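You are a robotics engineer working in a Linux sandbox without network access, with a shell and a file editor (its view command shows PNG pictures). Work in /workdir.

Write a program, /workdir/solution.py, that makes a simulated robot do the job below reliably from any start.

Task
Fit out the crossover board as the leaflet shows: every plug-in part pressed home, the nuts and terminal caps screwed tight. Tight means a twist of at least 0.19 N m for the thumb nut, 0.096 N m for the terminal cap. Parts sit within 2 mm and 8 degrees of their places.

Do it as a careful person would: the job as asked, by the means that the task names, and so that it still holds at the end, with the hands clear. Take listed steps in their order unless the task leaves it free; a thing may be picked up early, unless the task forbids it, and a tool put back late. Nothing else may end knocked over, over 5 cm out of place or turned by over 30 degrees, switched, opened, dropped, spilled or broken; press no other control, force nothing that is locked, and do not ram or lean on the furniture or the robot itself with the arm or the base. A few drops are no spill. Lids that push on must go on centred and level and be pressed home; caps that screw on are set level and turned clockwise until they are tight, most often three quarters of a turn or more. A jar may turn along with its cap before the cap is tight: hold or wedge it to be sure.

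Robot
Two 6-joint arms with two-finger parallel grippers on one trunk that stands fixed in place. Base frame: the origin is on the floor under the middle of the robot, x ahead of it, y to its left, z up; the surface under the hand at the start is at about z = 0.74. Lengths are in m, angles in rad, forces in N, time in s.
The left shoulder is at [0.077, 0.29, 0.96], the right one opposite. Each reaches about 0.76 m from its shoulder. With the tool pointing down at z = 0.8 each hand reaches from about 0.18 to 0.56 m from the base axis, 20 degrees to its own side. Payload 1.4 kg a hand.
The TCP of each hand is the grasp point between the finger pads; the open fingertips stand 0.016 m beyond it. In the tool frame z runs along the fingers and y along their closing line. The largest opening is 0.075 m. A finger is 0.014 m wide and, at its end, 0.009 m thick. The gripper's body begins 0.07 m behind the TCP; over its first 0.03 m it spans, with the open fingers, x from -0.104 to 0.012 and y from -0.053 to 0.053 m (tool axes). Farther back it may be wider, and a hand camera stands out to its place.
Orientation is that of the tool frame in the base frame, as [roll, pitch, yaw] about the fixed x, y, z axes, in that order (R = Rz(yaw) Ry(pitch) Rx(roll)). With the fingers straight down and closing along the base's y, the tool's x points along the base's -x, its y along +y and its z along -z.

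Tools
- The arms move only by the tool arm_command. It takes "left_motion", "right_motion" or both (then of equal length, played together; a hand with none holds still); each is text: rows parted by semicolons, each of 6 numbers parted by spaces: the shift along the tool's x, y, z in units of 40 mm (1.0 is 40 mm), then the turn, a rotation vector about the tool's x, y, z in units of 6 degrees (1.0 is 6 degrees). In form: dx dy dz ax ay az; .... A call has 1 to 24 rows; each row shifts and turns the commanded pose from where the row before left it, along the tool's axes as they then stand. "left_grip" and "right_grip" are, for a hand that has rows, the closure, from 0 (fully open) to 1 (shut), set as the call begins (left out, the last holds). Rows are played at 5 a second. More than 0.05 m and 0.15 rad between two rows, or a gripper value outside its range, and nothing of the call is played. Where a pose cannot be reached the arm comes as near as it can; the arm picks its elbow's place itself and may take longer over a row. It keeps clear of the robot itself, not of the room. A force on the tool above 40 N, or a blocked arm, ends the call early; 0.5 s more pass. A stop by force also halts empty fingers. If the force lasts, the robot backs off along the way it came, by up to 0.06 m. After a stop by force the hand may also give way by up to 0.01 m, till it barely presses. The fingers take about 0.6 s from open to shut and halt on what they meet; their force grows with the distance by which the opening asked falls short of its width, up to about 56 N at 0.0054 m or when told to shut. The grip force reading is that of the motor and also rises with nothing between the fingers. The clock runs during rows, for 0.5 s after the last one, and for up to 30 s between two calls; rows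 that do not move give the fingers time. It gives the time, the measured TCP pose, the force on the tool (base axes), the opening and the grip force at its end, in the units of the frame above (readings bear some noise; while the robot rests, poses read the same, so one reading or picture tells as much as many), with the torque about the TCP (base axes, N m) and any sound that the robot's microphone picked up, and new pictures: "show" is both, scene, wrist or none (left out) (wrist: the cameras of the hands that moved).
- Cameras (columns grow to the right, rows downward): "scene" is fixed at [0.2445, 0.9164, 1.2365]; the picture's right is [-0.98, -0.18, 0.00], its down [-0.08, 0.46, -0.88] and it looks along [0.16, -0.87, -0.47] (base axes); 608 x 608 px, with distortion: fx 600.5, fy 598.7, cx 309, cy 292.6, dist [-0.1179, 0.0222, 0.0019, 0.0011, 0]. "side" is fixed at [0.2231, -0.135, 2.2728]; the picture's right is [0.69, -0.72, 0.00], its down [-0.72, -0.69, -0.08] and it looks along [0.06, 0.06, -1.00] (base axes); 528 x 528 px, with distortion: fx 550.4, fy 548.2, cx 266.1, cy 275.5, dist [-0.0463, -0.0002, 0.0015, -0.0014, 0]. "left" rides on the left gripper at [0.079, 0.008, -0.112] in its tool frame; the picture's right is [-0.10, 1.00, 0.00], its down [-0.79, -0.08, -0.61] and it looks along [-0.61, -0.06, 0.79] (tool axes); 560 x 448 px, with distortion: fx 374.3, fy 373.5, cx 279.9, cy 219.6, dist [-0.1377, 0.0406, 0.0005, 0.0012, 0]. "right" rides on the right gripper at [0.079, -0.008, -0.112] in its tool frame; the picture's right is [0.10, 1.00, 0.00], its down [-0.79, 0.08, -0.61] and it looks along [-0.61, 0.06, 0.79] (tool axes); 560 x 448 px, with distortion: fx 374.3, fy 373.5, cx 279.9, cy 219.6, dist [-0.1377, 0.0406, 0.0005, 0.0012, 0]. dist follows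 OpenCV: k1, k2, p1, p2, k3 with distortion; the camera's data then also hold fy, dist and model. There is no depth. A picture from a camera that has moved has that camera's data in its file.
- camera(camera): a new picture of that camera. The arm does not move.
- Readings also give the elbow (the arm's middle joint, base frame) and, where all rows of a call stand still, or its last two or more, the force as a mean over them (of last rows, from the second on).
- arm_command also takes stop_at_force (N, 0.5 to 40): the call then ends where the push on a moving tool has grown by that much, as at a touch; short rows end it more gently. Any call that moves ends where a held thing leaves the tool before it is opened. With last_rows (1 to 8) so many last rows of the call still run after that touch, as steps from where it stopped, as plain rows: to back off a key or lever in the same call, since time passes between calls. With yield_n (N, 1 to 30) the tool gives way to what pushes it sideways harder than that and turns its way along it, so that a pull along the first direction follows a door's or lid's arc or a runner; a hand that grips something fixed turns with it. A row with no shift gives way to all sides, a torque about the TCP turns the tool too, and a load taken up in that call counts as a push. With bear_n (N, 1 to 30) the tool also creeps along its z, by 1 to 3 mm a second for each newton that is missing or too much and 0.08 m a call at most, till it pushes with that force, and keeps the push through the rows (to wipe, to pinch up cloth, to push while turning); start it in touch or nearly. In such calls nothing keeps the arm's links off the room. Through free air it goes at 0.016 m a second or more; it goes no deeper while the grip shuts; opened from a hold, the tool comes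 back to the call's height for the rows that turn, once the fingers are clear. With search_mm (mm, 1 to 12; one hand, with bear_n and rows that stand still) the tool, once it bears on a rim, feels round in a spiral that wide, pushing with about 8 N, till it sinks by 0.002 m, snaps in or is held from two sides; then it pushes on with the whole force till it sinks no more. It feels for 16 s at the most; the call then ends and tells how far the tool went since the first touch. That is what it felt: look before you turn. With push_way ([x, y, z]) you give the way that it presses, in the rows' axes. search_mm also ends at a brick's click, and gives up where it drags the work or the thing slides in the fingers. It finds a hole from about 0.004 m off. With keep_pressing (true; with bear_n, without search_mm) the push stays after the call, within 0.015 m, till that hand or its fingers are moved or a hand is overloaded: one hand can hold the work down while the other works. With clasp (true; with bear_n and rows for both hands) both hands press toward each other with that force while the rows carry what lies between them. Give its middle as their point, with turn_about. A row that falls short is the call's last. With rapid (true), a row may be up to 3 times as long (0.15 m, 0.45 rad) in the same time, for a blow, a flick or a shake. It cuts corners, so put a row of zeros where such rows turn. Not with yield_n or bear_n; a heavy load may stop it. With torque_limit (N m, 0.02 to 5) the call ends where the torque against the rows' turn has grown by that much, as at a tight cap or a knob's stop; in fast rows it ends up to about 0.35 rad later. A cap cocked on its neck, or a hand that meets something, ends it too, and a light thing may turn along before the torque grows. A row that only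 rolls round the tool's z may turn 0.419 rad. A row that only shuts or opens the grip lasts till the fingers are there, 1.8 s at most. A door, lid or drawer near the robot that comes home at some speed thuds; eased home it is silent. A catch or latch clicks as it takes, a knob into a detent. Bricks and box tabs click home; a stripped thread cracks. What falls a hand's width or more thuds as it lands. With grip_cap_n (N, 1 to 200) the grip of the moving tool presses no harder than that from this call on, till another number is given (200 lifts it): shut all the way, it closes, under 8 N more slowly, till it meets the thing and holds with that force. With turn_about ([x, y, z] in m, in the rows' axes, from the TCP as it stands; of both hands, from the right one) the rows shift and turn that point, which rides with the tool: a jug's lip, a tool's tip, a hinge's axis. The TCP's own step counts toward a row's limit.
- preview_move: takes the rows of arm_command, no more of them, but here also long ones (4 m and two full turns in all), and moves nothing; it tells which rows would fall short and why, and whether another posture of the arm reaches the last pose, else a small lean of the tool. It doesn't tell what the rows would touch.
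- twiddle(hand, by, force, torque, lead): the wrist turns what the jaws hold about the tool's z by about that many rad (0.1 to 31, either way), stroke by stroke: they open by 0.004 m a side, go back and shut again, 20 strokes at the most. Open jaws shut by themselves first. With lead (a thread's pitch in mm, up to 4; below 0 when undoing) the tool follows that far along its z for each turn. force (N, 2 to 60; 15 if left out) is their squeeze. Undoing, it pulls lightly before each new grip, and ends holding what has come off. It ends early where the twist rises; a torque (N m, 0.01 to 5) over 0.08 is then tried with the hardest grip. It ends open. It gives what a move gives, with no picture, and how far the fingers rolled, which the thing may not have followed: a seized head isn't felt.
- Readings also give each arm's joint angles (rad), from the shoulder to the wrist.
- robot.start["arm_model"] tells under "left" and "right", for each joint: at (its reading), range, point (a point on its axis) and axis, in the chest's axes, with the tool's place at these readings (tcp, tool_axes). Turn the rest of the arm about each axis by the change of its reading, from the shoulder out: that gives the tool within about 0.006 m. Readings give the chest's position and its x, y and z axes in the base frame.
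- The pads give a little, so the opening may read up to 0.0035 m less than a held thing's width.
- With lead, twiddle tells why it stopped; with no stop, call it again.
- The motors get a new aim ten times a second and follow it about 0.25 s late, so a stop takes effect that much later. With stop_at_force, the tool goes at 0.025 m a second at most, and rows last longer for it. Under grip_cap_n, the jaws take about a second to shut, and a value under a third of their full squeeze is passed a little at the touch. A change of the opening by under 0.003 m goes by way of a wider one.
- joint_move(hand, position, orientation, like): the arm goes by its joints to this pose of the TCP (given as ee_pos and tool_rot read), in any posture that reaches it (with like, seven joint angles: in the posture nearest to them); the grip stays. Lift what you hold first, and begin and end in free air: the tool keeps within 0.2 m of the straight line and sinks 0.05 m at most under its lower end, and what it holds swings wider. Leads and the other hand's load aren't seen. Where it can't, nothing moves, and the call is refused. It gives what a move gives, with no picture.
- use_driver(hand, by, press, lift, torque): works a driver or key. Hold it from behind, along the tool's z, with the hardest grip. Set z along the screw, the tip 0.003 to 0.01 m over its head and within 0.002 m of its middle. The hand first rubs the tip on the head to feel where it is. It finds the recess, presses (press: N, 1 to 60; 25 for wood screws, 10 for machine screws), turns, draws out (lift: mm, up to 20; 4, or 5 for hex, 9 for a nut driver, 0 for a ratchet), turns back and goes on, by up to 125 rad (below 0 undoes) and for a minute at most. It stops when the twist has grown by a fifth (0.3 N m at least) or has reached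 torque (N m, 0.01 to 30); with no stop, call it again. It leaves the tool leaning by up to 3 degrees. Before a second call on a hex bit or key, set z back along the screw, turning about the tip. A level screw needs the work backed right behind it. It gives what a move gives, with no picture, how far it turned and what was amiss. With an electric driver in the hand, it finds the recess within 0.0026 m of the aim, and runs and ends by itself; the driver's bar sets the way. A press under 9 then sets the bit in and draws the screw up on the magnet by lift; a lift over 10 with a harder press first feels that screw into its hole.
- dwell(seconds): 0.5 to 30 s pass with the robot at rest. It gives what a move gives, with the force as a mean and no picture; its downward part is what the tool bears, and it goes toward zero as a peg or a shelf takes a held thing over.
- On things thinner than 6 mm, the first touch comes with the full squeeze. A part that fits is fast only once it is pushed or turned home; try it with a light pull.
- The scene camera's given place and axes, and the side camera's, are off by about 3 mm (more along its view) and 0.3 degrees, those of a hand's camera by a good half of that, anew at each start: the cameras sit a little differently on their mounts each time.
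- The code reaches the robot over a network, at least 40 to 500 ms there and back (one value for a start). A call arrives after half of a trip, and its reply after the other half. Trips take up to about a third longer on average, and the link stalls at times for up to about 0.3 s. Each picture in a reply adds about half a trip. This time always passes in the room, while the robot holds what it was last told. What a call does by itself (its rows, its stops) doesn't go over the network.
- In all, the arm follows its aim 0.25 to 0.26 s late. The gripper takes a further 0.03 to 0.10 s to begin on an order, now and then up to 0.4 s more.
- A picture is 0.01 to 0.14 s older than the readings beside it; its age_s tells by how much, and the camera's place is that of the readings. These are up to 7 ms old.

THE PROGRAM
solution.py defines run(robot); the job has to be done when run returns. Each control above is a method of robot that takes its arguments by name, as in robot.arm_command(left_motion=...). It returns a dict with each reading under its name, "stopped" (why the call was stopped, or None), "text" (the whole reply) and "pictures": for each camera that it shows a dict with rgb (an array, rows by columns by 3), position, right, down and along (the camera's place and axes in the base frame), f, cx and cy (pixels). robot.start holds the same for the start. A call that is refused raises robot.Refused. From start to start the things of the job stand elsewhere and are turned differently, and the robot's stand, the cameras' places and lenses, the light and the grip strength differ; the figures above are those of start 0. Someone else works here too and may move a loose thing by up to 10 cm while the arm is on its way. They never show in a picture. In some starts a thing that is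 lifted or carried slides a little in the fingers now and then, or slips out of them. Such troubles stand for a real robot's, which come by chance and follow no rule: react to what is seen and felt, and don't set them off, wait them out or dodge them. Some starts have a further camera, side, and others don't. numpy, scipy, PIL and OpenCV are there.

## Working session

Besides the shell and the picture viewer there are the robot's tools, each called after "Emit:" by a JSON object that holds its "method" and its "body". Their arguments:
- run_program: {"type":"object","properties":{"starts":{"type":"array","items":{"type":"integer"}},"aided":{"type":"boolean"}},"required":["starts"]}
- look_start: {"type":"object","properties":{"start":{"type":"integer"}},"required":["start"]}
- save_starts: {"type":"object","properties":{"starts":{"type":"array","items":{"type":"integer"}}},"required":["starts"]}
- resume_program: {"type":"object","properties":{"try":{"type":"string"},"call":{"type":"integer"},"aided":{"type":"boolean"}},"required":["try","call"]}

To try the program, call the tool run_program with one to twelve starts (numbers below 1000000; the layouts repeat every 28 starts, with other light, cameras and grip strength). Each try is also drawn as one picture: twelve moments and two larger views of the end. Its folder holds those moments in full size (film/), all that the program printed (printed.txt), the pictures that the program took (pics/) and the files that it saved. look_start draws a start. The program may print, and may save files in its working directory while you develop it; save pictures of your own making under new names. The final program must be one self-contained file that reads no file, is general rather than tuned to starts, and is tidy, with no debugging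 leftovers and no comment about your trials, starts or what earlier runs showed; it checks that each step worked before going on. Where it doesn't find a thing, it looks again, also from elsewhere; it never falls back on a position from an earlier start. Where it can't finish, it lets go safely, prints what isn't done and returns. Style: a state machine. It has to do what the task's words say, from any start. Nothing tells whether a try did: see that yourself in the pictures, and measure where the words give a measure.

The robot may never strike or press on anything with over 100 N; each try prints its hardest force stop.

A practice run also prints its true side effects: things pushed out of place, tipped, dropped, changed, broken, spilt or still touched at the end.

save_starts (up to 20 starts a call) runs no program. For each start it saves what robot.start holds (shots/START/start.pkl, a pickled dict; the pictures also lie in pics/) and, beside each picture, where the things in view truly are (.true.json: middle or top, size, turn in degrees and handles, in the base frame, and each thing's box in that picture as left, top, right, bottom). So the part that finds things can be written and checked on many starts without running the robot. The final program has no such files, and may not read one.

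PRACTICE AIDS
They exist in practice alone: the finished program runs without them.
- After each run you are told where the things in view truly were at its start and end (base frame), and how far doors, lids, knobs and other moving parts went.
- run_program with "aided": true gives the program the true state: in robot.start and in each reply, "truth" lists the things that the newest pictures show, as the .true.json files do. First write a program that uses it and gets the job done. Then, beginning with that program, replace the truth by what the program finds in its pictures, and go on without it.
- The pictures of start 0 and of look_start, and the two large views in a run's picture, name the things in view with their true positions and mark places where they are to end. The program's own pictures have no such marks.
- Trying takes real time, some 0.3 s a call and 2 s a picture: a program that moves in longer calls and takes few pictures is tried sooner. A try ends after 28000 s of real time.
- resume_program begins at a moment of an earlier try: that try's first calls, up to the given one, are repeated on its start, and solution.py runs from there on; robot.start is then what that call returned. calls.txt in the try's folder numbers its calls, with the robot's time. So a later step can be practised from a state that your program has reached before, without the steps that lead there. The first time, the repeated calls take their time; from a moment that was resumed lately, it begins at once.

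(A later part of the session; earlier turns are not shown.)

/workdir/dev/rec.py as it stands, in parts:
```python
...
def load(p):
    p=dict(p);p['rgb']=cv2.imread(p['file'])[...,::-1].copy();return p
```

```bash
cd /workdir; cat src/j_grasp.py src/k_see.py src/l_work.py; cat dev/exp4.py dev/harness.py dev/aid.py dev/build.py
```

```text
from i_move import *


# ------------------------------------------------------------------- grasps
# A grasp is the tool's pose in the part's frame.

APPROACH = 42.0
MARGINS = (7.0, 4.5, 3.0)


class Grasps:
    """A set of grasps of one kind of part, each with the width held and a cost."""

    def __init__(self, kind, poses, cost=None):
        self.kind, self.poses = kind, poses
        self.width = np.full(len(poses), float(kind.size[0])) if kind.round else np.abs(poses[:, :3, 1]) @ kind.size
        self.cost = np.zeros(len(poses)) if cost is None else cost

    def __len__(self):
        return len(self.poses)

    def __getitem__(self, which):
        return Grasps(self.kind, self.poses[which], self.cost[which])

    def best(self, count):
        return self[np.argsort(self.cost)[:count]]

    def firmness(self):
        """The area (mm2) of the part's flank that lies well inside the pads."""
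        half = self.kind.half
        up, across = np.linspace(-0.95, 0.95, 12), np.linspace(-0.9, 0.9, 1 if self.kind.round else 8)
        breadth = np.full(len(self), 5.0) if self.kind.round else half[:2].sum() - self.width / 2
        sideways = np.cross(self.poses[:, :3, 1], EZ) * (breadth * (not self.kind.round))[:, None]
        points = (up[:, None, None] * half[2] * EZ + across[:, None] * sideways[:, None, None]).reshape(len(self), -1, 3)
        x, _, z = np.moveaxis(apply(inv(self.poses), points), -1, 0)
        depth = np.min([7 - np.abs(x), FINGER_TIP - z, z + 8], 0)
        return np.clip(depth / 3, 0, 1).mean(1) * 4 * half[2] * breadth


def grasp_family(kind, closings, approach, tilts, offsets, depth_step):
    """Grasps that close along the given axes and come from near the given direction, all in the part's frame."""
    reach = norm(kind.half)
    places = shift([[x, 0, z] for x in offsets for z in np.arange(-reach - 12, reach - 8, depth_step)])
    turns = np.array([frame(np.cross(closing, approach), approach - closing * (closing @ approach), np.zeros(3))
                      for closing in closings])
    grasps = Grasps(kind, ((turns[:, None] @ turn(1, np.array(tilts) * DEG))[:, :, None] @ places).reshape(-1, 4, 4))
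    firmness = grasps.firmness()
    grasps.cost = 60 / (firmness + 1)
    return grasps[firmness > 24]


def closing_axes(kind, count=12):
    angles = np.arange(count if kind.round else 4) * 2 * np.pi / (count if kind.round else 4)
    return np.stack([np.cos(angles), np.sin(angles), 0 * angles], -1)


def varied(grasps, count):
    """The cheapest few grasps for each direction of the tool and each height of the fingertips on the part."""
    grasps = grasps.best(len(grasps))
    heights = np.round((grasps.poses[:, 2, 3] + FINGER_TIP * grasps.poses[:, 2, 2]) / 3)
    keys = np.c_[np.round(grasps.poses[:, :3, 1:3].reshape(-1, 6), 2), heights * bool(grasps.kind.pitch)] + 0.0
    group = np.unique(keys, axis=0, return_inverse=True)[1].ravel()
    order = np.argsort(group, kind='stable')
    return grasps[np.sort(order[np.arange(len(order)) - np.searchsorted(group[order], group[order]) < count])]


def hands_apart(kind, grasp, others):
    """How far two hands keep from each other when the part goes from the grasp to each of the others."""
    width = Grasps(kind, grasp[None]).width[0]
    relative = inv(grasp) @ others.poses
    room = np.full(len(others), -1.0)
    for taken in np.unique(others.width.round()):
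        which = np.flatnonzero(others.width.round() == taken)
        gap = np.full(len(which), np.inf)
        for giver, taker, back in ((width, taken + 2 * MARGINS[1], 0), (width + 2 * MARGINS[2], taken, 0),
                                   (width, taken + 2 * MARGINS[1], 15), (width + 2 * MARGINS[2], taken, -15)):
            live = gap > 1
            poses = shift([0, 0, -min(back, 0)]) @ relative[which[live]] @ shift([0, 0, -max(back, 0)])
            gap[live] = np.minimum(gap[live], np.minimum(
                hand_gaps(place_balls(poses, hand_balls(taker)), np.eye(4), giver),
                hand_gaps(place_balls(inv(poses), hand_balls(giver)), np.eye(4), taker)))
        room[which] = gap
    return room


class Planner(Mover):
    """Chooses how to take a part, and how to pass it between the hands until one can fit it."""

    def posture_cost(self, arm, tools, lift):
        """What speaks against each tool pose, which has to be in reach also when lifted; infinite if out of reach."""
        joints = self.calibration.joints(arm.side, np.stack([tools, lift @ tools]))
        fine = arm.can_take(joints[0], 0.03) & (joint_room(joints[1]) > 0.03)
        return np.where(fine, 0.04 / np.maximum(joint_room(joints).min(0), 0.01), np.inf), joints[0]

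    def hand_room(self, tools, openings, obstacles):
        """How far the hand keeps from the obstacles on its way in; only the fingertips may go down to the table."""
        balls = np.array([hand_balls(opening) for opening in openings]).reshape(len(tools), -1, 4)
        room = np.full(len(tools), np.inf)
        for back in (0, 8, 20):
            balls_there = np.concatenate([apply(tools @ shift([0, 0, -back]), balls[..., :3]), balls[..., 3:]], -1)
            balls_there[..., 3] += np.clip(0.08 * (6 - balls[..., 2]), 0, 6)
            room = np.minimum(room, gaps(balls_there, obstacles[1:], 8.0))
            room = np.minimum(room, 5 * gaps(balls_there, obstacles[:1], 2.0))
        return room

    def sift(self, arm, grasps, pose, margins, skip, depths):
        """The grasps of a part at this pose that the arm can take, with their costs and the fingers' margins."""
        tools = pose @ grasps.poses
        tips = apply(tools, np.array([[-6, 0, FINGER_TIP], [6, 0, FINGER_TIP]]))
        grasps = grasps[(tips[..., 2].min(1) > TABLE + 0.5) & (tools[:, 2, 2] < -0.6)]
        tools = pose @ grasps.poses
        grasps.cost = grasps.cost + self.posture_cost(arm, tools, shift([0, 0, 30]))[0] + 5 * (1 + tools[:, 2, 2])
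        grasps = grasps[np.isfinite(grasps.cost)]
        grasps = varied(grasps, depths).best(700)
        margin, obstacles = np.zeros(len(grasps)), self.obstacles(skip)
        for each in margins:
            open_ = np.flatnonzero(margin == 0)
            if len(open_):
                room = self.hand_room(pose @ grasps.poses[open_], np.minimum(grasps.width[open_] + 2 * each, OPEN), obstacles)
                margin[open_[room > 1]] = each
                grasps.cost[open_[room > 1]] += 0.8 / room[room > 1] + 2 / each
        grasps, margin = grasps[margin > 0], margin[margin > 0]
        if len(grasps):
            joints = self.calibration.joints(arm.side, pose @ grasps.poses)
            clear = gaps(arm.links(joints)[:, 1:], obstacles) > 8
            grasps, margin = grasps[clear], margin[clear]
        order = np.argsort(grasps.cost)
        return grasps[order], margin[order]

    def pick_grasps(self, arm, part):
        kind, down = part.kind, -part.pose[2, :3]
        if kind.round and abs(down[2]) < 0.8:
            closings = np.outer([1, -1], unit(np.cross(down, EZ)))
        else:
            closings = [axis for axis in closing_axes(kind, 24) if abs(axis @ down) < 0.6]
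        offsets = range(-12, 13, 3) if kind.pitch and len(closings) < 5 else (0,)
        grasps = grasp_family(kind, closings, down, range(-40, 41, 10), offsets, 1.0)
        return self.sift(arm, grasps, part.pose, MARGINS, part, 4 if kind.pitch else 3)

    def fitting_grasps(self, arm, place):
        """Grasps with which the arm can put a plug-in part into its socket, either way round."""
        kind = place.kind
        grasps = grasp_family(kind, closing_axes(kind), -EZ, (-35, -25, -12, 0, 12, 25, 35), (-4, 0, 4), 2.5)
        grasps = grasps[apply(grasps.poses, FINGER_POINTS)[..., 2].min(1) > 2.5 - kind.half[2]]
        pressed = apply(grasps.poses, np.array([[0, 0, 8.0]]))[:, 0]
        grasps.cost += 0.01 * norm(pressed[:, :2]) ** 2
        grasps = varied(self.sift(arm, grasps, place.pose, MARGINS[2:], None, 3)[0], 2).best(150)
        return Grasps(kind, np.concatenate([grasps.poses, turn(2, np.pi) @ grasps.poses]), np.tile(grasps.cost, 2))

    def meeting(self, giver, grasp, taken):
        """Joint angles at which the giver offers the part, and at which the taker waits to close in; or None."""
        taker = self.other(giver)
        middle = apply(self.calibration.arms['base'], np.array([0, 0, 0.0]))[1]
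        spots = self.random.uniform([-70, middle - 130, 75], [70, middle + 130, 230], (6000, 3))
        parts = twist(np.c_[spots, Rotation.random(6000, self.random).as_rotvec()])
        parts = parts[((parts @ grasp)[:, 2, 2] < 0.35) & ((parts @ taken)[:, 2, 2] < 0.35)]
        cost, stands = 0.002 * parts[:, 2, 3], []
        for arm, tools in ((giver, parts @ grasp), (taker, parts @ taken)):
            joints = self.calibration.joints(arm.side, np.stack([tools, tools @ shift([0, 0, -APPROACH])]))
            room = joint_room(joints).min(0)
            cost += np.where(room > 0.08, 0.08 / np.maximum(room, 0.08) + 0.15 * norm(joints[0] - arm.joints), np.inf)
            stands.append(joints)
        best = np.argsort(cost)[:16]
        best = best[np.isfinite(cost[best])]
        if not len(best):
            return None
        give, take, wait = stands[0][0, best], stands[1][0, best], stands[1][1, best]
        fine = giver.can_take(give) & taker.can_take(take) & (ball_gaps(giver.links(give), taker.links(take)) > 20)
        for arm, joints in ((giver, give), (giver, stands[0][1, best]), (taker, take), (taker, wait)):
            fine &= self.room(arm, joints) > 20
        fine &= hand_gaps(giver.links(give), taker.tool(take), 40) > 15
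        fine &= hand_gaps(taker.links(take), giver.tool(give), 40) > 15
        return (give[fine][0], wait[fine][0]) if fine.any() else None

    def takers(self, giver, kind, grasp, choices, count):
        """The best of the choices that the other hand can take over from the giver's grasp, with their costs."""
        choices = choices[choices.poses[:, :3, 2] @ grasp[:3, 2] < 0.45]
        room = hands_apart(kind, grasp, choices)
        choices.cost = choices.cost + 4 / np.maximum(room, 0.1)
        choices = choices[room > 2]
        choices = varied(choices, 1).best(count)
        for taken, cost in zip(choices.poses, choices.cost):
            if self.meeting(giver, grasp, taken):
                yield taken, cost

    def next_grasp(self, giver, kind, grasp, fitting, twice):
        """The grasp with which the other hand should take the part, and the cost of the way on from there."""
        taker = self.other(giver)
        if not twice:
            return next(self.takers(giver, kind, grasp, fitting[taker], 6), (None, np.inf))
        best = (None, np.inf)
        for taken, cost in islice(self.takers(giver, kind, grasp, passing_grasps(kind), 30), 12):
            if cost + 3 + fitting[giver].cost.min(initial=np.inf) < best[1]:
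                total = cost + 3 + self.next_grasp(taker, kind, taken, fitting, False)[1]
                best = (taken, total) if total < best[1] else best
        return best


@lru_cache(None)
def passing_grasps(kind):
    """Grasps from all sides, for a hand that only holds a part between two others."""
    families = [grasp_family(kind, closing_axes(kind, 8), -EZ, range(0, 360, 22), (-7, -3.5, 0, 3.5, 7), 3.0)]
    grasps = families[0]
    grasps = grasps[(grasps.cost < 1.2) & (grasps.poses[:, 2, 2] > -0.5)]
    grasps.cost = grasps.cost + np.random.default_rng(0).uniform(0, 0.6, len(grasps))
    return varied(grasps, 1)
from j_grasp import *


# ------------------------------------------------------------------- looking

class Looker(Planner):
    """Finds the board, and measures the parts."""

    def scene_view(self, picture):
        return View(picture, self.calibration.arms['base'] @ camera_pose(picture))

    def find_leaflet(self, views, low, high):
        sheet = search_leaflet([self.scene_view(self.robot.start['pictures']['scene'])] + views, low, high)
        self.backdrop = [BACK_OF_BENCH, Solid(sheet @ shift([57, 0, 140]), [62, 216, 165])]

    def seat_cameras(self):
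        for arm in self.arms:
            view = self.view(arm, self.robot.start['pictures'][arm.side])
            seat, support, information = fit_seat(view, arm.side, arm.opening)
            if support > 0.4:
                self.calibration.seats[arm.side] = (seat, np.linalg.cholesky(information).T)
        self.calibration.fit()

    def lock_on(self, arm):
        """Search a view from high above for the board, and take it as the arm's first sighting."""
        calibration, views = self.calibration, []
        for _ in range(4):
            for joints in self.viewpoints(arm, np.zeros(3), (300, 350), (55, 85), views, (8, 16)):
                views.append(self.view(arm, self.picture(arm.side, self.go_alone(arm, joints))))
                view, fits = views[-1], []
                area = min(3 * calibration.doubt(arm.side, arm.joints), 130)
                for view.pose in search_board(view, area, np.array([-5, -2.5, 0, 2.5, 5]) * DEG)[:4]:
                    fits.append(track_board(view, FITTINGS, 8) or (None, None, 0))
                view.pose, information, good = max(fits, key=lambda fit: fit[2])[:3]
                if good >= 40:
                    calibration.add(arm.side, arm.joints, arm.sense, view.pose, information)
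                    calibration.fit(4)
                    return view
                view.pose = arm.pose @ arm.mount
        raise Trouble('the board is not to be found')

    def calibrate(self, arm, count):
        """Look at the board in the postures about which the least is known."""
        views = []
        for _ in range(count):
            target = np.array([0, self.random.uniform(-70, 70), 0])
            choices = self.viewpoints(arm, target, (190, 260), (50, 88), count=40)
            if choices:
                doubts = np.array([self.calibration.doubt(arm.side, joints) for joints in choices])
                views.append(self.look_from(arm, choices[np.argmin(np.abs(doubts - 4))]))
        return views

    def find_board(self):
        self.seat_cameras()
        self.find_leaflet([], (50, -340), (380, 340))
        views = []
        for arm in self.arms:
            views.append(self.lock_on(arm))
            self.find_leaflet(views, (120, -280), (300, 280))
            views += self.calibrate(arm, 5)
        return views

    def measure(self, part, views, reach):
        """Fit a resting part to the views, within reach of where it is thought to be."""
        kind, (x, y, _) = part.kind, part.pose[:3, 3]
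        solids = BOARD + RAILS + self.things(part)
        poses = np.concatenate([resting_poses(kind, x, y, level) for level in (TABLE, 0)
                                if level < 0 or gaps(np.array([[x, y, 0, reach]]), BOARD + RAILS) < 10])
        moves = square_grid(reach, 1.5, (-1.5, 1.5))
        guesses = best_few(poses, moves, outline_scores(kind, views, poses, moves, solids), 5)
        fits = [fit_part(kind, views, pose, spread_along(inv(pose), [5, 5, 2], [1, 1, 8]), solids) for pose in guesses]
        pose, support, _ = max(fits, key=lambda fit: fit[1])
        if kind.pitch:
            variants = pin_variants(kind, pose)
            pose = variants[np.argmax(pin_evidence(kind, views, variants, solids))]
        part.pose, part.rough = pose, False
        return support

    def inspect(self, arm, part, reach=15):
        views = []
        for _ in range(2):
            views += [self.look_from(arm, joints) for joints in self.viewpoints(arm, part.pose[:3, 3], apart_from=views)]
        return self.measure(part, views, reach), views
from k_see import *


# ------------------------------------------------------------------ handling

class Worker(Looker):
    """Picks parts up, passes them on and puts them in their places."""

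    def close_in(self, arm, tool):
        for back, speed in ((10, 0.4), (0, 0.15)):
            self.slide(arm, tool @ shift([0, 0, -back]), speed)
            self.settle(arm, tool @ shift([0, 0, -back]))

    def take(self, arm, part, width):
        """Shut the fingers on the part, which comes to lie in the middle between them."""
        self.grip(arm, 0, hold=1)
        if not -4.5 < arm.opening - width < 1.5:
            raise Trouble(f'the fingers missed the {part.kind.name}')
        held = inv(arm.pose) @ part.pose
        held[1, 3] = 0
        return held

    def refit_in_hand(self, arm, views, shifts=(2, 0.4, 2), turns=(0.7, 4, 0.7)):
        part = arm.load
        pose, support, _ = fit_part(part.kind, views, arm.pose @ part.in_hand, spread_along(inv(part.in_hand), shifts, turns))
        part.in_hand = inv(arm.pose) @ pose
        return support

    def pick(self, arm, part, grasp, margin):
        width = Grasps(part.kind, grasp[None]).width[0]
        reply = self.go_alone(arm, arm.solve(part.pose @ grasp @ shift([0, 0, -APPROACH])), min(width + 2 * margin, OPEN))
        view = self.look(arm, reply)
        part.pose, support, _ = fit_part(part.kind, [view], part.pose, spread_along(inv(part.pose), [3, 3, 0.7], [0.5, 0.5, 2]),
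                                         BOARD + RAILS + self.things(part), (8, 5, 3, 2))
        self.close_in(arm, part.pose @ grasp)
        part.in_hand, arm.load = self.take(arm, part, width), part
        reply = self.slide(arm, shift([0, 0, 30]) @ arm.pose, show='wrist')
        return support, self.refit_in_hand(arm, [self.look(arm, reply)])

    def hand_over(self, giver, taken):
        taker, part = self.other(giver), giver.load
        width = Grasps(part.kind, taken[None]).width[0]
        offer, wait = self.meeting(giver, inv(part.in_hand), taken)
        reply = self.travel({giver: offer, taker: wait}, {taker: width + 2 * MARGINS[1]}, show='wrist')
        views = [self.look(arm, reply) for arm in (giver, taker)]
        self.refit_in_hand(giver, views[:1])
        first = giver.pose @ part.in_hand
        part.pose, support, _ = fit_part(part.kind, views[1:], first, spread_along(np.eye(4), [1.5] * 3, [1] * 3), (), (8, 5, 3, 2))
        self.close_in(taker, part.pose @ taken)
        held = self.take(taker, part, width)
        self.grip(giver, giver.opening + 2 * MARGINS[2] + 2)
        part.in_hand, giver.load, taker.load = held, None, part
        reply = self.follow({arm: self.line(arm, arm.pose @ shift([0, 0, -25])) for arm in self.arms}, 0.3, show='wrist')
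        return support, untwist(inv(first) @ part.pose), self.refit_in_hand(taker, [self.look(arm, reply) for arm in self.arms][::1 if taker.side == 'left' else -1][:1])

    def best_turn(self, arm, place):
        """The pose at its place in which the arm can best put down the part that it holds."""
        part = arm.load
        poses = place.pose @ turn(2, np.arange(0, 360, 180 if part.kind.pitch else 7.5) * DEG)
        tools = poses @ inv(part.in_hand)
        cost, joints = self.posture_cost(arm, tools, shift([0, 0, 15 + place.mouth - place.z]))
        room = self.hand_room(tools, [arm.opening + 8] * len(tools), self.obstacles())
        return poses[np.argmin(cost + 2 / np.maximum(room, 0.01) + 0.05 * norm(joints - arm.joints))]
def run(robot):
    robot = Recorder(robot); m = Worker(robot); rng = np.random.default_rng(0)
    try:
        def err(goal): return {a: untwist(inv(goal[a]) @ a.pose) * [1, 1, 1, 1e3, 1e3, 1e3] for a in m.arms}
        res = {}
        def note(tag, goal):
            for a, e in err(goal).items(): res.setdefault((tag), []).append(e)
        def dither(q, amps, rep, signs):
            m.play({a: np.repeat([q[a] + STICTION * signs * k for k in amps] + [q[a]], rep, 0) for a in m.arms})
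        for trial in range(10):
            goal = {a: downward([rng.uniform(-70, 60), s * rng.uniform(150, 220), 100], -s * rng.uniform(0, 0.9), rng.uniform(-0.1, 0.3)) for a, s in zip(m.arms, (1, -1))}
            q = {a: a.solve(goal[a]) for a in m.arms}
            if min(joint_room(v) for v in q.values()) < 0.05: continue
            for mode in 'ABCD':
                m.follow({a: interpolate([a.joints, a.solve(shift(rng.normal(0, 3, 3) + [0, 0, 25]) @ goal[a])]) for a in m.arms})
                m.follow({a: m.line(a, goal[a]) for a in m.arms}, 0.2); note('slide', goal)
                if mode == 'A':
                    m.play({a: a.aim[None] for a in m.arms}, hold=4); note('wait', goal)
                    for i in range(4):
                        m.play({a: a.solve(shift(goal[a][:3, 3] - a.pose[:3, 3]) @ a.calibration.tool(a.side, a.aim))[None] for a in m.arms}); note(f'nudge{i}', goal)
                else:
                    amps, rep = {'B': ([2, -1.7, 1.4, -1.1, 0.8, -0.5], 1), 'C': ([1.8, -1.5, 1.25, -1.0, 0.75, -0.5], 2), 'D': ([3, -2.7, 2.4, -2.1, 1.8, -1.5, 1.2, -0.9, 0.6, -0.3], 1)}[mode]
                    signs = np.array([1, 1, 1, -1, 1, 1]); qq = dict(q)
                    for i in range(2):
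                        dither(qq, amps, rep, signs); note(f'{mode}{i}', goal)
                        qq = {a: a.solve(shift(goal[a][:3, 3] - a.pose[:3, 3]) @ a.calibration.tool(a.side, qq[a])) for a in m.arms}
        for k, v in res.items(): log(k, len(v), 'mean', np.mean(v, 0), 'rms', np.sqrt(np.mean(np.square(v), 0)))
    except Exception:
        log(traceback.format_exc())
import pickle
import time
import traceback
import sys
import numpy as np
np.set_printoptions(precision=2, suppress=True, linewidth=200)
LOGF = [None]


def log(*a):
    if LOGF[0] is None:
        LOGF[0] = open('log.txt', 'w')
    print(*a, file=LOGF[0], flush=True)


class Recorder:
    """Passes calls on to the robot and records them (pictures lie in pics/)."""

    def __init__(self, robot):
        self._robot = robot
        self.start = robot.start
        self.Refused = robot.Refused
        self.count = 0
        self.last = robot.start
        self._file = open('calls.pkl', 'wb')
        self._save('start', {}, robot.start)

    def _save(self, name, args, reply):
        if isinstance(reply, dict):
            reply = dict(reply)
            reply['pictures'] = {k: {a: b for a, b in p.items() if a != 'rgb'} for k, p in reply.get('pictures', {}).items()}
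        pickle.dump((name, args, reply), self._file)
        self._file.flush()

    def __getattr__(self, name):
        def call(**args):
            try:
                reply = getattr(self._robot, name)(**args)
            except self._robot.Refused as e:
                self._save(name, args, 'REFUSED ' + str(e))
                log('REFUSED', name, e)
                raise
            self.count += 1
            self.last = reply
            self._save(name, args, reply)
            return reply
        return call
from harness import *
KINDS = {p.kind.name: p.kind for p in PLACES}
def truths(m, reply):
    T = reply['truth']; T = T['things'] if isinstance(T, dict) else T
    return [(KINDS[t['name']], apply(m.calibration.arms['base'], 1000 * np.array(t['centre'])), t) for t in T if t['name'] in KINDS]
def show(T): v = untwist(T); return np.r_[v[:3], v[3:] / DEG]
def tell(robot, m, tag, arm, ref=None):
    r = robot.last
    log(f'  #{robot.count} {tag}', 'err' if ref is not None else 'at', show(inv(ref @ shift([0, 0, 0])) @ arm.pose) if ref is not None else arm.pose[:3, 3], 'F', arm.force, 'T', np.array(r.get(arm.side + '_wrist_torque', 0)), 'op', round(arm.opening, 1), 'sq', arm.squeeze, 'lag', (arm.aim - arm.joints) * 1e3, r.get('stopped'))
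def trace(robot, m):
    settle = m.settle
    def settle2(arm, pose, *a, **k):
        n = robot.count; e0 = show(inv(pose) @ arm.pose); e = settle(arm, pose, *a, **k); log(f'  #{robot.count} settle', robot.count - n, e0, '->', show(inv(pose) @ arm.pose)); return e
    m.settle = settle2
import sys,re,glob,os
os.chdir('/workdir')
files=sorted(glob.glob('src/[a-z]_*.py'))
args=sys.argv[1:]
upto=[a for a in args if len(a)==1]
if upto: files=[f for f in files if f[4]<=upto[0]]
extra=[a for a in args if len(a)>1]
parts=[];imports=[]
head=open('src/head.txt').read() if os.path.exists('src/head.txt') else ''
for f in files+extra:
    body=[]
    for line in open(f).read().splitlines():
        if re.match(r'from ([a-z]_\w+|harness) import \*',line): continue
        if re.match(r'(import|from) ',line):
            if line not in imports: imports.append(line)
            continue
        body.append(line)
    parts.append('\n'.join(body).strip('\n'))
std=[l for l in imports if not re.search('numpy|cv2|scipy',l)];ext=[l for l in imports if l not in std]
key=lambda l:(l.startswith('from'),l)
open('solution.py','w').write(head+'\n'.join(sorted(std,key=key))+'\n\n'+'\n'.join(sorted(ext,key=key))+'\n\n'+'\n\n\n'.join(parts)+'\n')
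compile(open('solution.py').read(),'solution.py','exec')
print(len(open('solution.py').read().splitlines()),'lines')
```

View /workdir/start0/pics/000_scene.png

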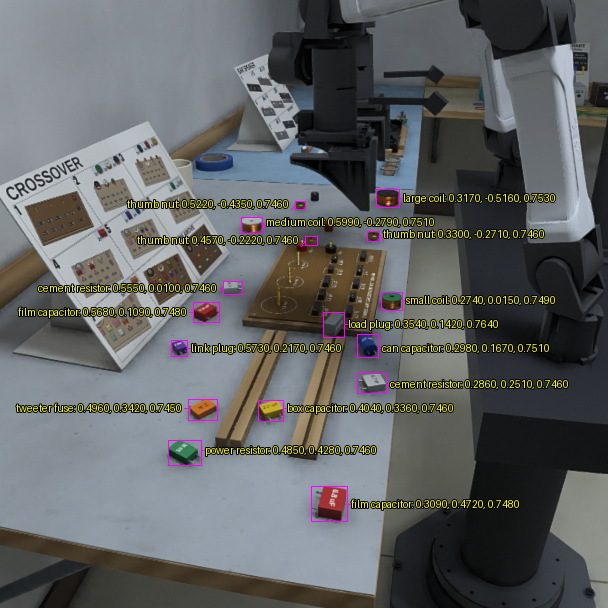

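```bash
cd /workdir; cat dev/exp3.py dev/vdata.py dev/rec.py dev/fake.py dev/t11.py dev/mont.py; python - <<'E'
import json
t=json.load(open('shots/0/pics/000_side.true.json')) if __import__('os').path.exists('shots/0/pics/000_side.true.json') else None
import glob;print(glob.glob('shots/0/*')+glob.glob('shots/0/*/*'))
E
```

```text
def put_coil(robot, m, arm, part, place):
    pose = m.best_turn(arm, place); lift = place.mouth - place.z + 6
    reply = m.go_alone(arm, arm.solve(shift([0, 0, lift + 10]) @ pose @ inv(part.in_hand)))
    for dz in (lift,):
        m.slide(arm, shift([0, 0, dz]) @ pose @ inv(part.in_hand)); v = m.look(arm); h0 = part.in_hand
        log('inhand', m.refit_in_hand(arm, [v]), show(inv(h0) @ part.in_hand), 'trim', show(arm.trim))
        m.settle(arm, shift([0, 0, dz]) @ pose @ inv(part.in_hand))
    return pose, lift
def run(robot):
    robot = Recorder(robot); m = Worker(robot); t0 = time.process_time(); trace(robot, m)
    try:
        m.find_board(); L, R = m.arms
        m.parts = [Part(k, shift(c), True) for k, c, t in truths(m, robot.start)]
        for kind, place in ((SMALL_COIL, PLACES[2]), (NUT, PLACES[5])):
            part = min([p for p in m.parts if p.kind is kind], key=lambda p: norm(p.pose[:3, 3])); arm = R
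            log(kind.name, 'inspect', m.inspect(arm, part, 21)[0], part.pose[:3, 3])
            part.pose = shift(part.pose[:3, 3])
            picks, margin = m.pick_grasps(arm, part); log(len(picks), picks.poses[0], margin[0])
            log('pick', m.pick(arm, part, picks.poses[0], margin[0]), show(picks.poses[0] @ part.in_hand)); tell(robot, m, 'lifted', arm)
            pose, lift = put_coil(robot, m, arm, part, place)
            for dz in ([lift - 7, lift - 10, 10, 3, 0, -1, -2] if kind is not NUT else [lift - 4, lift - 6, lift - 7, lift - 8, lift - 9, lift - 10]):
                tool = shift([0, 0, dz]) @ pose @ inv(part.in_hand)
                m.play({arm: (arm.aim + arm.solve(tool) - (prev if dz < lift - 7 or (kind is NUT and dz < lift - 4) else arm.solve(arm.pose)))[None]}, hold=2, show='wrist'); prev = arm.solve(tool); tell(robot, m, f'dz {dz}', arm, tool)
            if kind is NUT:
                ref = pose @ inv(part.in_hand)
                for i in range(3):
                    r = m.call('twiddle', hand=arm.side, by=6.28, force=15, torque=0.2, lead=1.0); log(r['text'][:300]); tell(robot, m, 'twiddled', arm, ref); m.picture(arm.side)
                    log([t for t in truths(m, robot.last if 'truth' in robot.last else r) if t[0] is NUT])
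                break
            m.grip(arm, min(arm.opening + 14, 75)); arm.load = None; part.in_hand = None; part.pose = pose; part.place = place; m.anchor(arm)
            m.slide(arm, shift([0, 0, 45]) @ arm.pose, show='wrist')
    except Exception:
        log(traceback.format_exc())
from fake import *
from rec import calls,load
from mont import mont
import io
class U(pickle.Unpickler):
    def find_class(s,m,n):
        return globals()[n] if m.startswith('<run') else super().find_class(m,n)
def views_of(run):
    C=calls(run);out,cd=U(open(f'/workdir/runs/{run}/views.pkl','rb')).load();cal=Calibration();cal.__dict__.update(cd);res=[]
    for n,side,name,c,t,pose,q,s in out:
        v=View(load(C[n][2]['pictures'][side]),pose);mount=cal.arms[side]['mount'];v.free=hand_mask(v,mount,75);v.hands=[Hand(pose@inv(mount),75)]
        if res and res[-1][2] is t or res and np.allclose(res[-1][1],c): res[-1][3].append(v)
        else: res.append([KINDS[name],c,t,[v]])
    return res,cal
def crop(v,c,kind=None,pose=None,half=42,z=3):
    s=v.scale(c);uv=v.project(c);n=200;k=n/(2*half*s)
    M=np.array([[k,0,n/2-k*uv[0]],[0,k,n/2-k*uv[1]]]);im=cv2.warpAffine(v.rgb,M,(n,n),flags=cv2.INTER_CUBIC)[...,::-1].copy()
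    if pose is not None:
        st,seen=part_outline(kind,apply(inv(pose),v.eye));st=list(st[seen.all(1)])+(list(pin_strokes(kind)) if kind.pitch else [])
        for l in st:
            for p in v.project(apply(pose,l))[[0,3,5]]*k+M[:,2]: cv2.circle(im,tuple(p.round().astype(int)),0,(255,0,255),-1)
    return im
import pickle,glob,cv2,os,numpy as np
def rundir(r):
    g=glob.glob(f'/workdir/runs/{r}');return g[0]
def calls(r,pictures=True):
    d=rundir(r);out=[];f=open(d+'/calls.pkl','rb')
    while True:
        try: out.append(pickle.load(f))
        except EOFError: break
    if pictures:
        files={}
        for p in sorted(glob.glob(d+'/pics/*.png'),key=lambda p:int(os.path.basename(p).split('_')[0])): files.setdefault(p[:-4].rsplit('_',1)[1],[]).append(p)
        for n,a,rep in out:
            if isinstance(rep,dict):
                for k,p in rep['pictures'].items(): p['file']=files[k].pop(0)
    return out
def load(p):
    p=dict(p);p['rgb']=cv2.imread(p['file'])[...,::-1].copy();return p
import sys;sys.path.insert(0,'/workdir/src')
from j_grasp import *
import pickle,time,json
np.set_printoptions(precision=2,suppress=True,linewidth=200)
class Fake:
    def __init__(s,n): s.start=pickle.load(open(f'/workdir/shots/{n}/start.pkl','rb'))
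KINDS={p.kind.name:p.kind for p in PLACES}
def setboard(m,B):
    c=m.calibration;c.state[:3]=(np.array(B)-c.USUAL[:3])/c.SPREAD[:3];c.arms=c.unpack(c.state)
from fake import *
m=Planner(Fake(0));setboard(m,[385,-31,756]);L,R=m.arms
rng=np.random.default_rng(1)
for place in SOCKETS:
    t=time.time();fit={a:m.fitting_grasps(a,place) for a in m.arms};t1=time.time()-t
    part=Part(place.kind,shift([120,300,TABLE+place.kind.half[0]])@turn(2,rng.random()*6.28)@turn(1,np.pi/2))
    t=time.time();picks,margin=m.pick_grasps(L,part);t2=time.time()-t;picks=varied(picks,1)
    print(place.kind.name,[(len(f),f.cost.min(initial=99).round(2)) for f in fit.values()],round(t1,2),len(picks),picks.cost[:3],margin[:3],round(t2,2),len(passing_grasps(place.kind)))
    for twice in (False,True):
        t=time.time();res=[(m.next_grasp(L,place.kind,picks.poses[k],fit,twice),k) for k in range(min(len(picks),25 if not twice else 8))]
        (g,c),k=min(res,key=lambda r:r[0][1]+picks.cost[r[1]])
        print('   ',k,picks.poses[k][:3,3],picks.poses[k][:3,2],twice,round(picks.cost[k],1),round(c,2),None if g is None else (g[:3,3],g[:3,1],g[:3,2],hands_apart(place.kind,picks.poses[k],Grasps(place.kind,g[None]))),round(time.time()-t,2))
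import sys,cv2,numpy as np
def mont(files,out,cols=3,scale=1.0,crop=None):
    ims=[]
    for f in files:
        im=cv2.imread(f) if isinstance(f,str) else f
        if crop: im=im[crop[1]:crop[3],crop[0]:crop[2]]
        if scale!=1: im=cv2.resize(im,None,fx=scale,fy=scale,interpolation=cv2.INTER_CUBIC if scale>1 else cv2.INTER_AREA)
        im=im.copy()
        if isinstance(f,str): cv2.putText(im,f.split('/')[-1][:-4],(3,14),0,0.5,(0,255,255),1)
        ims.append(im)
    h=max(i.shape[0] for i in ims);w=max(i.shape[1] for i in ims)
    rows=(len(ims)+cols-1)//cols
    o=np.zeros((rows*h,min(cols,len(ims))*w,3),np.uint8)
    for k,i in enumerate(ims): o[k//cols*h:k//cols*h+i.shape[0],k%cols*w:k%cols*w+i.shape[1]]=i
    cv2.imwrite(out,o)
if __name__=='__main__':
    import argparse
    a=argparse.ArgumentParser();a.add_argument('f',nargs='+');a.add_argument('-c',type=int,default=3);a.add_argument('-s',type=float,default=1);a.add_argument('-o',default='/workdir/dev/t.png');a.add_argument('--crop',type=int,nargs=4)
    a=a.parse_args();mont(a.f,a.o,a.c,a.s,a.crop)
['shots/0/start.pkl', 'shots/0/pics', 'shots/0/pics/000_scene.png', 'shots/0/pics/000_left.json', 'shots/0/pics/000_left.png', 'shots/0/pics/000_side.true.json', 'shots/0/pics/000_scene.json', 'shots/0/pics/000_scene.true.json', 'shots/0/pics/000_right.true.json', 'shots/0/pics/000_right.png', 'shots/0/pics/000_left.true.json', 'shots/0/pics/000_side.json', 'shots/0/pics/000_right.json', 'shots/0/pics/000_side.png']
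```

```bash
cd /workdir; ls runs/008_start0/pics | head -80 | tr '\n' ' '; cat runs/008_start0/log.txt | cut -c1-260 | head -70; cat shots/0/pics/000_side.true.json | head -c 1500
```

```text
000_left.json 000_left.png 000_right.json 000_right.png 000_scene.json 000_scene.png 000_side.json 000_side.png 002_left.json 002_left.png 003_left.json 003_left.png 005_left.json 005_left.png 006_left.json 006_left.png 007_left.json 007_left.png 009_left.json 009_left.png 012_right.json 012_right.png 013_right.json 013_right.png 014_right.json 014_right.png 016_right.json 016_right.png 017_right.json 017_right.png 018_right.json 018_right.png 020_right.json 020_right.png 021_right.json 021_right.png 022_right.json 022_right.png 039_right.json 039_right.png 040_right.json 040_right.png 043_right.json 043_right.png 050_right.json 050_right.png 051_right.json 051_right.png 052_right.json 052_right.png 053_right.json 053_right.png 054_right.json 054_right.png 056_right.json 056_right.png 057_right.json 057_right.png 059_right.json 059_right.png 061_right.json 061_right.png 062_right.json 062_right.png 063_right.json 063_right.png 080_right.json 080_right.png 081_right.json 081_right.png 084_right.json 084_right.png 088_right.json 088_right.png 089_right.json 089_right.png 091_right.json 091_right.png 092_right.json 092_right.png small coil inspect 0.8817079271864537 [-126.06   45.4    -7.4 ]
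19 [[-0.98  0.   -0.17  1.68]
 [ 0.    1.    0.   -0.  ]
 [ 0.17  0.   -0.98  9.52]
 [ 0.    0.    0.    1.  ]] 7.0
  #23 settle 5 [ 0.   -0.08 -1.47 -0.12  0.06  0.16] -> [-0.19  0.8   0.78 -0.2  -0.02 -0.07]
  #29 settle 5 [-0.19  0.58 -7.02 -0.2  -0.1  -0.02] -> [ 0.46  0.89 -4.76 -0.09 -0.11 -0.04]
pick (np.float64(0.7775752249676003), np.float64(0.7029249192443663)) [-0.19  0.05 -8.18  0.14 -5.44  0.1 ]
  #31 lifted at [-125.17   44.66   34.96] F [ 0.   0.  -1.7] T [ 0.05 -0.04  0.  ] op 32.8 sq 56.4 lag [ 3.22 -9.73 -1.52  5.07  2.24  4.46] None
inhand 0.8133697684741567 [ 0.01 -0.01 -0.47  0.09 -1.56  0.01] trim [-0.33 -0.44 -0.24  0.12 -0.02  0.04]
  #39 settle 5 [ 1.56 -0.26  1.35 -0.09 -1.6   0.31] -> [-2.32 -2.12  1.4   0.34  0.08  0.28]
  #40 dz 27 err [ 0.2   1.32 -3.43 -0.51 -0.16 -0.13] F [-1.03 -0.21 -0.29] T [ 0.03 -0.04 -0.02] op 32.8 sq 55.7 lag [ 0.52  2.33 -1.27  1.88 -7.33 -7.88] None
  #41 dz 24 err [ 0.73  2.   -4.93 -0.67 -0.16 -0.25] F [1.11 0.29 0.35] T [-0.02 -0.01  0.03] op 32.8 sq 56.2 lag [ 0.3   4.29  0.92  0.25 -6.58 -6.9 ] None
  #42 dz 10 err [  3.95   2.8  -14.58  -0.87  -0.15  -0.36] F [ 0.35 -0.99  4.61] T [-0.14  0.06  0.  ] op 32.8 sq 56.0 lag [ -0.15  22.48  10.89 -24.21  -5.6   -6.47] None
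  #43 dz 3 err [  6.14   2.99 -20.82  -1.06   0.43  -0.2 ] F [-0.76 -1.95  6.26] T [-0.15  0.07 -0.03] op 32.8 sq 56.3 lag [  2.77  34.13  13.74 -38.43   4.79  -6.61] None
  #44 dz 0 err [  7.11   3.08 -23.44  -1.06   0.43  -0.2 ] F [-0.05 -2.11  7.13] T [-0.09  0.1   0.  ] op 32.8 sq 56.1 lag [  2.42  39.34  16.17 -45.93   4.77  -6.99] None
  #45 dz -1 err [  7.28   3.08 -24.22  -1.29   0.84  -0.17] F [-0.68 -2.17  7.24] T [-0.11  0.1  -0.01] op 32.8 sq 56.4 lag [  5.16  41.73  12.16 -42.9   12.56  -5.5 ] None
  #46 dz -2 err [  7.54   3.19 -25.21  -1.28   1.07  -0.15] F [-0.36 -1.93  7.09] T [-0.12  0.05 -0.03] op 32.8 sq 56.2 lag [  6.48  41.69  15.02 -47.17  16.44  -4.2 ] None
thumb nut inspect 0.6503018016330778 [  57.2  -194.43  -10.31]
315 [[-0.5   0.87  0.    0.  ]
 [ 0.87  0.5   0.    0.  ]
 [ 0.    0.   -1.   11.5 ]
 [ 0.    0.    0.    1.  ]] 7.0
  #57 settle 5 [-0.6  -0.2  -0.97  0.1   0.14  0.04] -> [ 0.35  0.72 -0.88  0.2  -0.07 -0.33]
  #63 settle 5 [ 0.81 -0.08 -0.48 -0.21  0.31  0.04] -> [ 1.02 -2.85  0.21  0.49  0.12 -0.06]
pick (np.float64(0.6126216403807951), np.float64(0.7416072501099937)) [ 0.06 -0.16  0.97  1.81  0.73 -0.19]
  #65 lifted at [  55.77 -196.15   30.15] F [-0.7  0.  -0.1] T [ 0.01 -0.04  0.  ] op 24.5 sq 56.2 lag [-1.63 -7.3  -5.18  6.65  2.32 -1.73] None
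inhand 0.5880082701969923 [ 0.86 -1.13 -1.75 -1.25 -0.87  0.01] trim [ 0.14 -0.1  -0.22  0.06  0.02  0.05]
  #71 settle 3 [-1.94  1.1   0.93 -0.25 -1.61  0.07] -> [ 0.32 -0.06  0.11  0.12  0.01 -0.1 ]
  #72 dz 12 err [-1.15 -1.09 -0.68  0.    0.17  0.05] F [ 1.24  0.67 -0.37] T [-0.01  0.    0.01] op 24.5 sq 55.8 lag [-1.13  4.56  5.44  0.63 -0.38  4.14] None
  #73 dz 10 err [-1.24 -0.55 -1.85 -0.06  0.05  0.04] F [-0.05  0.19  0.34] T [-0.04  0.02  0.02] op 24.5 sq 55.9 lag [-1.86  5.68  8.79 -2.36 -2.11  3.56] None
  #74 dz 9 err [-1.15 -1.47 -1.27 -0.06  0.16  0.16] F [-0.36 -0.17  0.  ] T [-0.04  0.   -0.02] op 24.5 sq 55.9 lag [-0.84  8.13  1.46  2.04 -0.25  2.44] None
  #75 dz 8 err [-1.15 -1.47 -2.17 -0.06  0.16  0.16] F [-0.87 -0.34 -0.25] T [-0.03  0.03 -0.02] op 24.5 sq 56.5 lag [-0.82  9.56  2.69 -0.62 -0.25  2.47] None
  #76 dz 7 err [-1.12 -1.08 -1.73 -0.17  0.05  0.15] F [0.36 0.46 0.03] T [-0.02  0.    0.01] op 24.5 sq 56.1 lag [-1.66  9.75  0.82  3.5  -1.75  1.77] None
  #77 dz 6 err [-0.89 -1.4  -1.84 -0.17  0.05  0.15] F [0.24 0.33 0.38] T [0.   0.   0.01] op 24.5 sq 56.4 lag [-2.01 11.33 -1.63  4.37 -1.77  1.42] None
clock: 170.2
left_ee_pos: [0.2886, 0.4396, 1.0009]
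left_tool_rot: [3.14, 0.0, -2.841]
left_wrist_force: [0.2, 0.4, -0.4]
left_mean force: [-0.02, 0.12, 0.02]
left_wrist_torque: [0.02, 0.0, 0.02]
left_grip_width: 0.0749
left_grasp_force: 0.1
left_joint angles: [-0.511, 0.15, 0.0, 1.581, 1.41, 1.573, 
  #78 twiddled err [ -4.57  -1.98 -14.31   1.04   0.43  42.47] F [ 0.29  0.14 -0.1 ] T [0.03 0.   0.01] op 74.8 sq 0.1 lag [  -0.48  118.22 -166.3    41.14    5.7  -735.62] None
[(Kind(name='thumb nut', size=(26, 26, 13), colour='brass', pitch=0.0, round=True, torque=0.19), array([ 138.34, -402.18,  -10.93]), {'name': 'thumb nut', 'centre': [0.522, -0.435, 0.746], 'size': [0.026, 0.026, 0.013], 'yaw': 71.0, 'tilt': 0, 'foot_top_z': [0
clock: 241.9
left_ee_pos: [0.2884, 0.4397, 1.0011]
left_tool_rot: [3.14, 0.0, -2.841]
left_wrist_force: [0.5, -0.8, -0.4]
left_mean force: [0.13, -0.02, -0.05]
left_wrist_torque: [0.03, -0.01, -0.01]
left_grip_width: 0.0749
left_grasp_force: 0.0
left_joint angles: [-0.513, 0.148, 0.0, 1.581, 1.412, 
  #80 twiddled err [-5.16  1.16 -0.72  1.22  1.13 42.56] F [-1.17 -0.53  0.23] T [-0.01 -0.02 -0.03] op 74.8 sq 0.0 lag [   3.88   81.25 -163.16   73.39   17.97 -732.65] None
[(Kind(name='thumb nut', size=(26, 26, 13), colour='brass', pitch=0.0, round=True, torque=0.19), array([ 138.34, -402.18,  -10.93]), {'name': 'thumb nut', 'centre': [0.522, -0.435, 0.746], 'size': [0.026, 0.026, 0.013], 'yaw': 71.0, 'tilt': 0, 'foot_top_z': [0
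clock: 300.4
left_ee_pos: [0.2883, 0.4397, 1.0012]
left_tool_rot: [3.14, 0.0, -2.841]
left_wrist_force: [0.9, -0.6, -0.7]
left_mean force: [-0.11, -0.1, -0.02]
left_wrist_torque: [0.02, -0.01, -0.01]
left_grip_width: 0.0749
left_grasp_force: 0.1
left_joint angles: [-0.513, 0.148, 0.0, 1.581, 1.412, 
  #82 twiddled err [-11.66   8.69  20.32   0.53   1.    43.2 ] F [1.73 0.44 0.45] T [-0.05 -0.07  0.03] op 53.7 sq 15.7 lag [  12.36   21.6  -149.34  130.82   14.02 -735.41] the grip shut on nothing
[(Kind(name='thumb nut', size=(26, 26, 13), colour='brass', pitch=0.0, round=True, torque=0.19), array([ 138.34, -402.18,  -10.93]), {'name': 'thumb nut', 'centre': [0.522, -0.435, 0.746], 'size': [0.026, 0.026, 0.013], 'yaw': 71.0, 'tilt': 0, 'foot_top_z': [0
{"time_s": 0.0, "things": [{"name": "large coil", "centre": [0.317, -0.516, 0.753], "size": [0.056, 0.056, 0.026], "yaw": -157.0, "tilt": 0, "foot_top_z": [0.74, 0.766], "box": [380, 382, 402, 404]}, {"name": "medium coil", "centre": [0.599, -0.279, 0.751], "size": [0.044, 0.044, 0.022], "yaw": -36.0, "tilt": 0, "foot_top_z": [0.74, 0.762], "box": [389, 251, 406, 268]}, {"name": "small coil", "centre": [0.274, 0.015, 0.749], "size": [0.034, 0.034, 0.018], "yaw": 57.0, "tilt": 0, "foot_top_z": [0.74, 0.758], "box": [234, 264, 246, 277]}, {"name": "film capacitor", "centre": [0.568, 0.109, 0.748], "size": [0.031, 0.016, 0.033], "yaw": -114.0, "tilt": 90, "foot_top_z": [0.74, 0.756], "box": [282, 165, 296, 179]}, {"name": "box capacitor", "centre": [0.404, 0.336, 0.746], "size": [0.026, 0.013, 0.028], "yaw": 35.0, "tilt": 90, "foot_top_z": [0.74, 0.753], "box": [185, 155, 196, 165]}, {"name": "film capacitor", "centre": [0.309, 0.472, 0.748], "size": [0.031, 0.016, 0.033], "yaw": -93.0, "tilt": 90, "foot_top_z": [0.74, 0.756],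 "box": [124, 145, 139, 160]}, {"name": "can capacitor", "centre": [0.298, 0.167, 0.751], "size": [0.022, 0.022, 0.04], "yaw": 23.0, "tilt": 90, "foot_top_z": [0.74, 0.762], "box": [199, 222, 215, 233]}, {"name": "cement resistor", "centre": [0.555, 0.01, 0.746], "size": [0.026, 0.012, 0.034], "yaw": 111.0, "tilt": 90, "foot_top_z": [0.74, 0.752], "box": [305, 193, 317, 207]}, {"name": "power resistor", "centre": [0.485, 0.428, 0.746], "size": [0.02, 0.012,
```

```bash
cd /workdir; P=runs/008_start0/pics; python dev/mont.py $P/052_right.png $P/053_right.png $P/054_right.png $P/063_right.png $P/080_right.png $P/089_right.png -c 3
```

```text
(no output)
```

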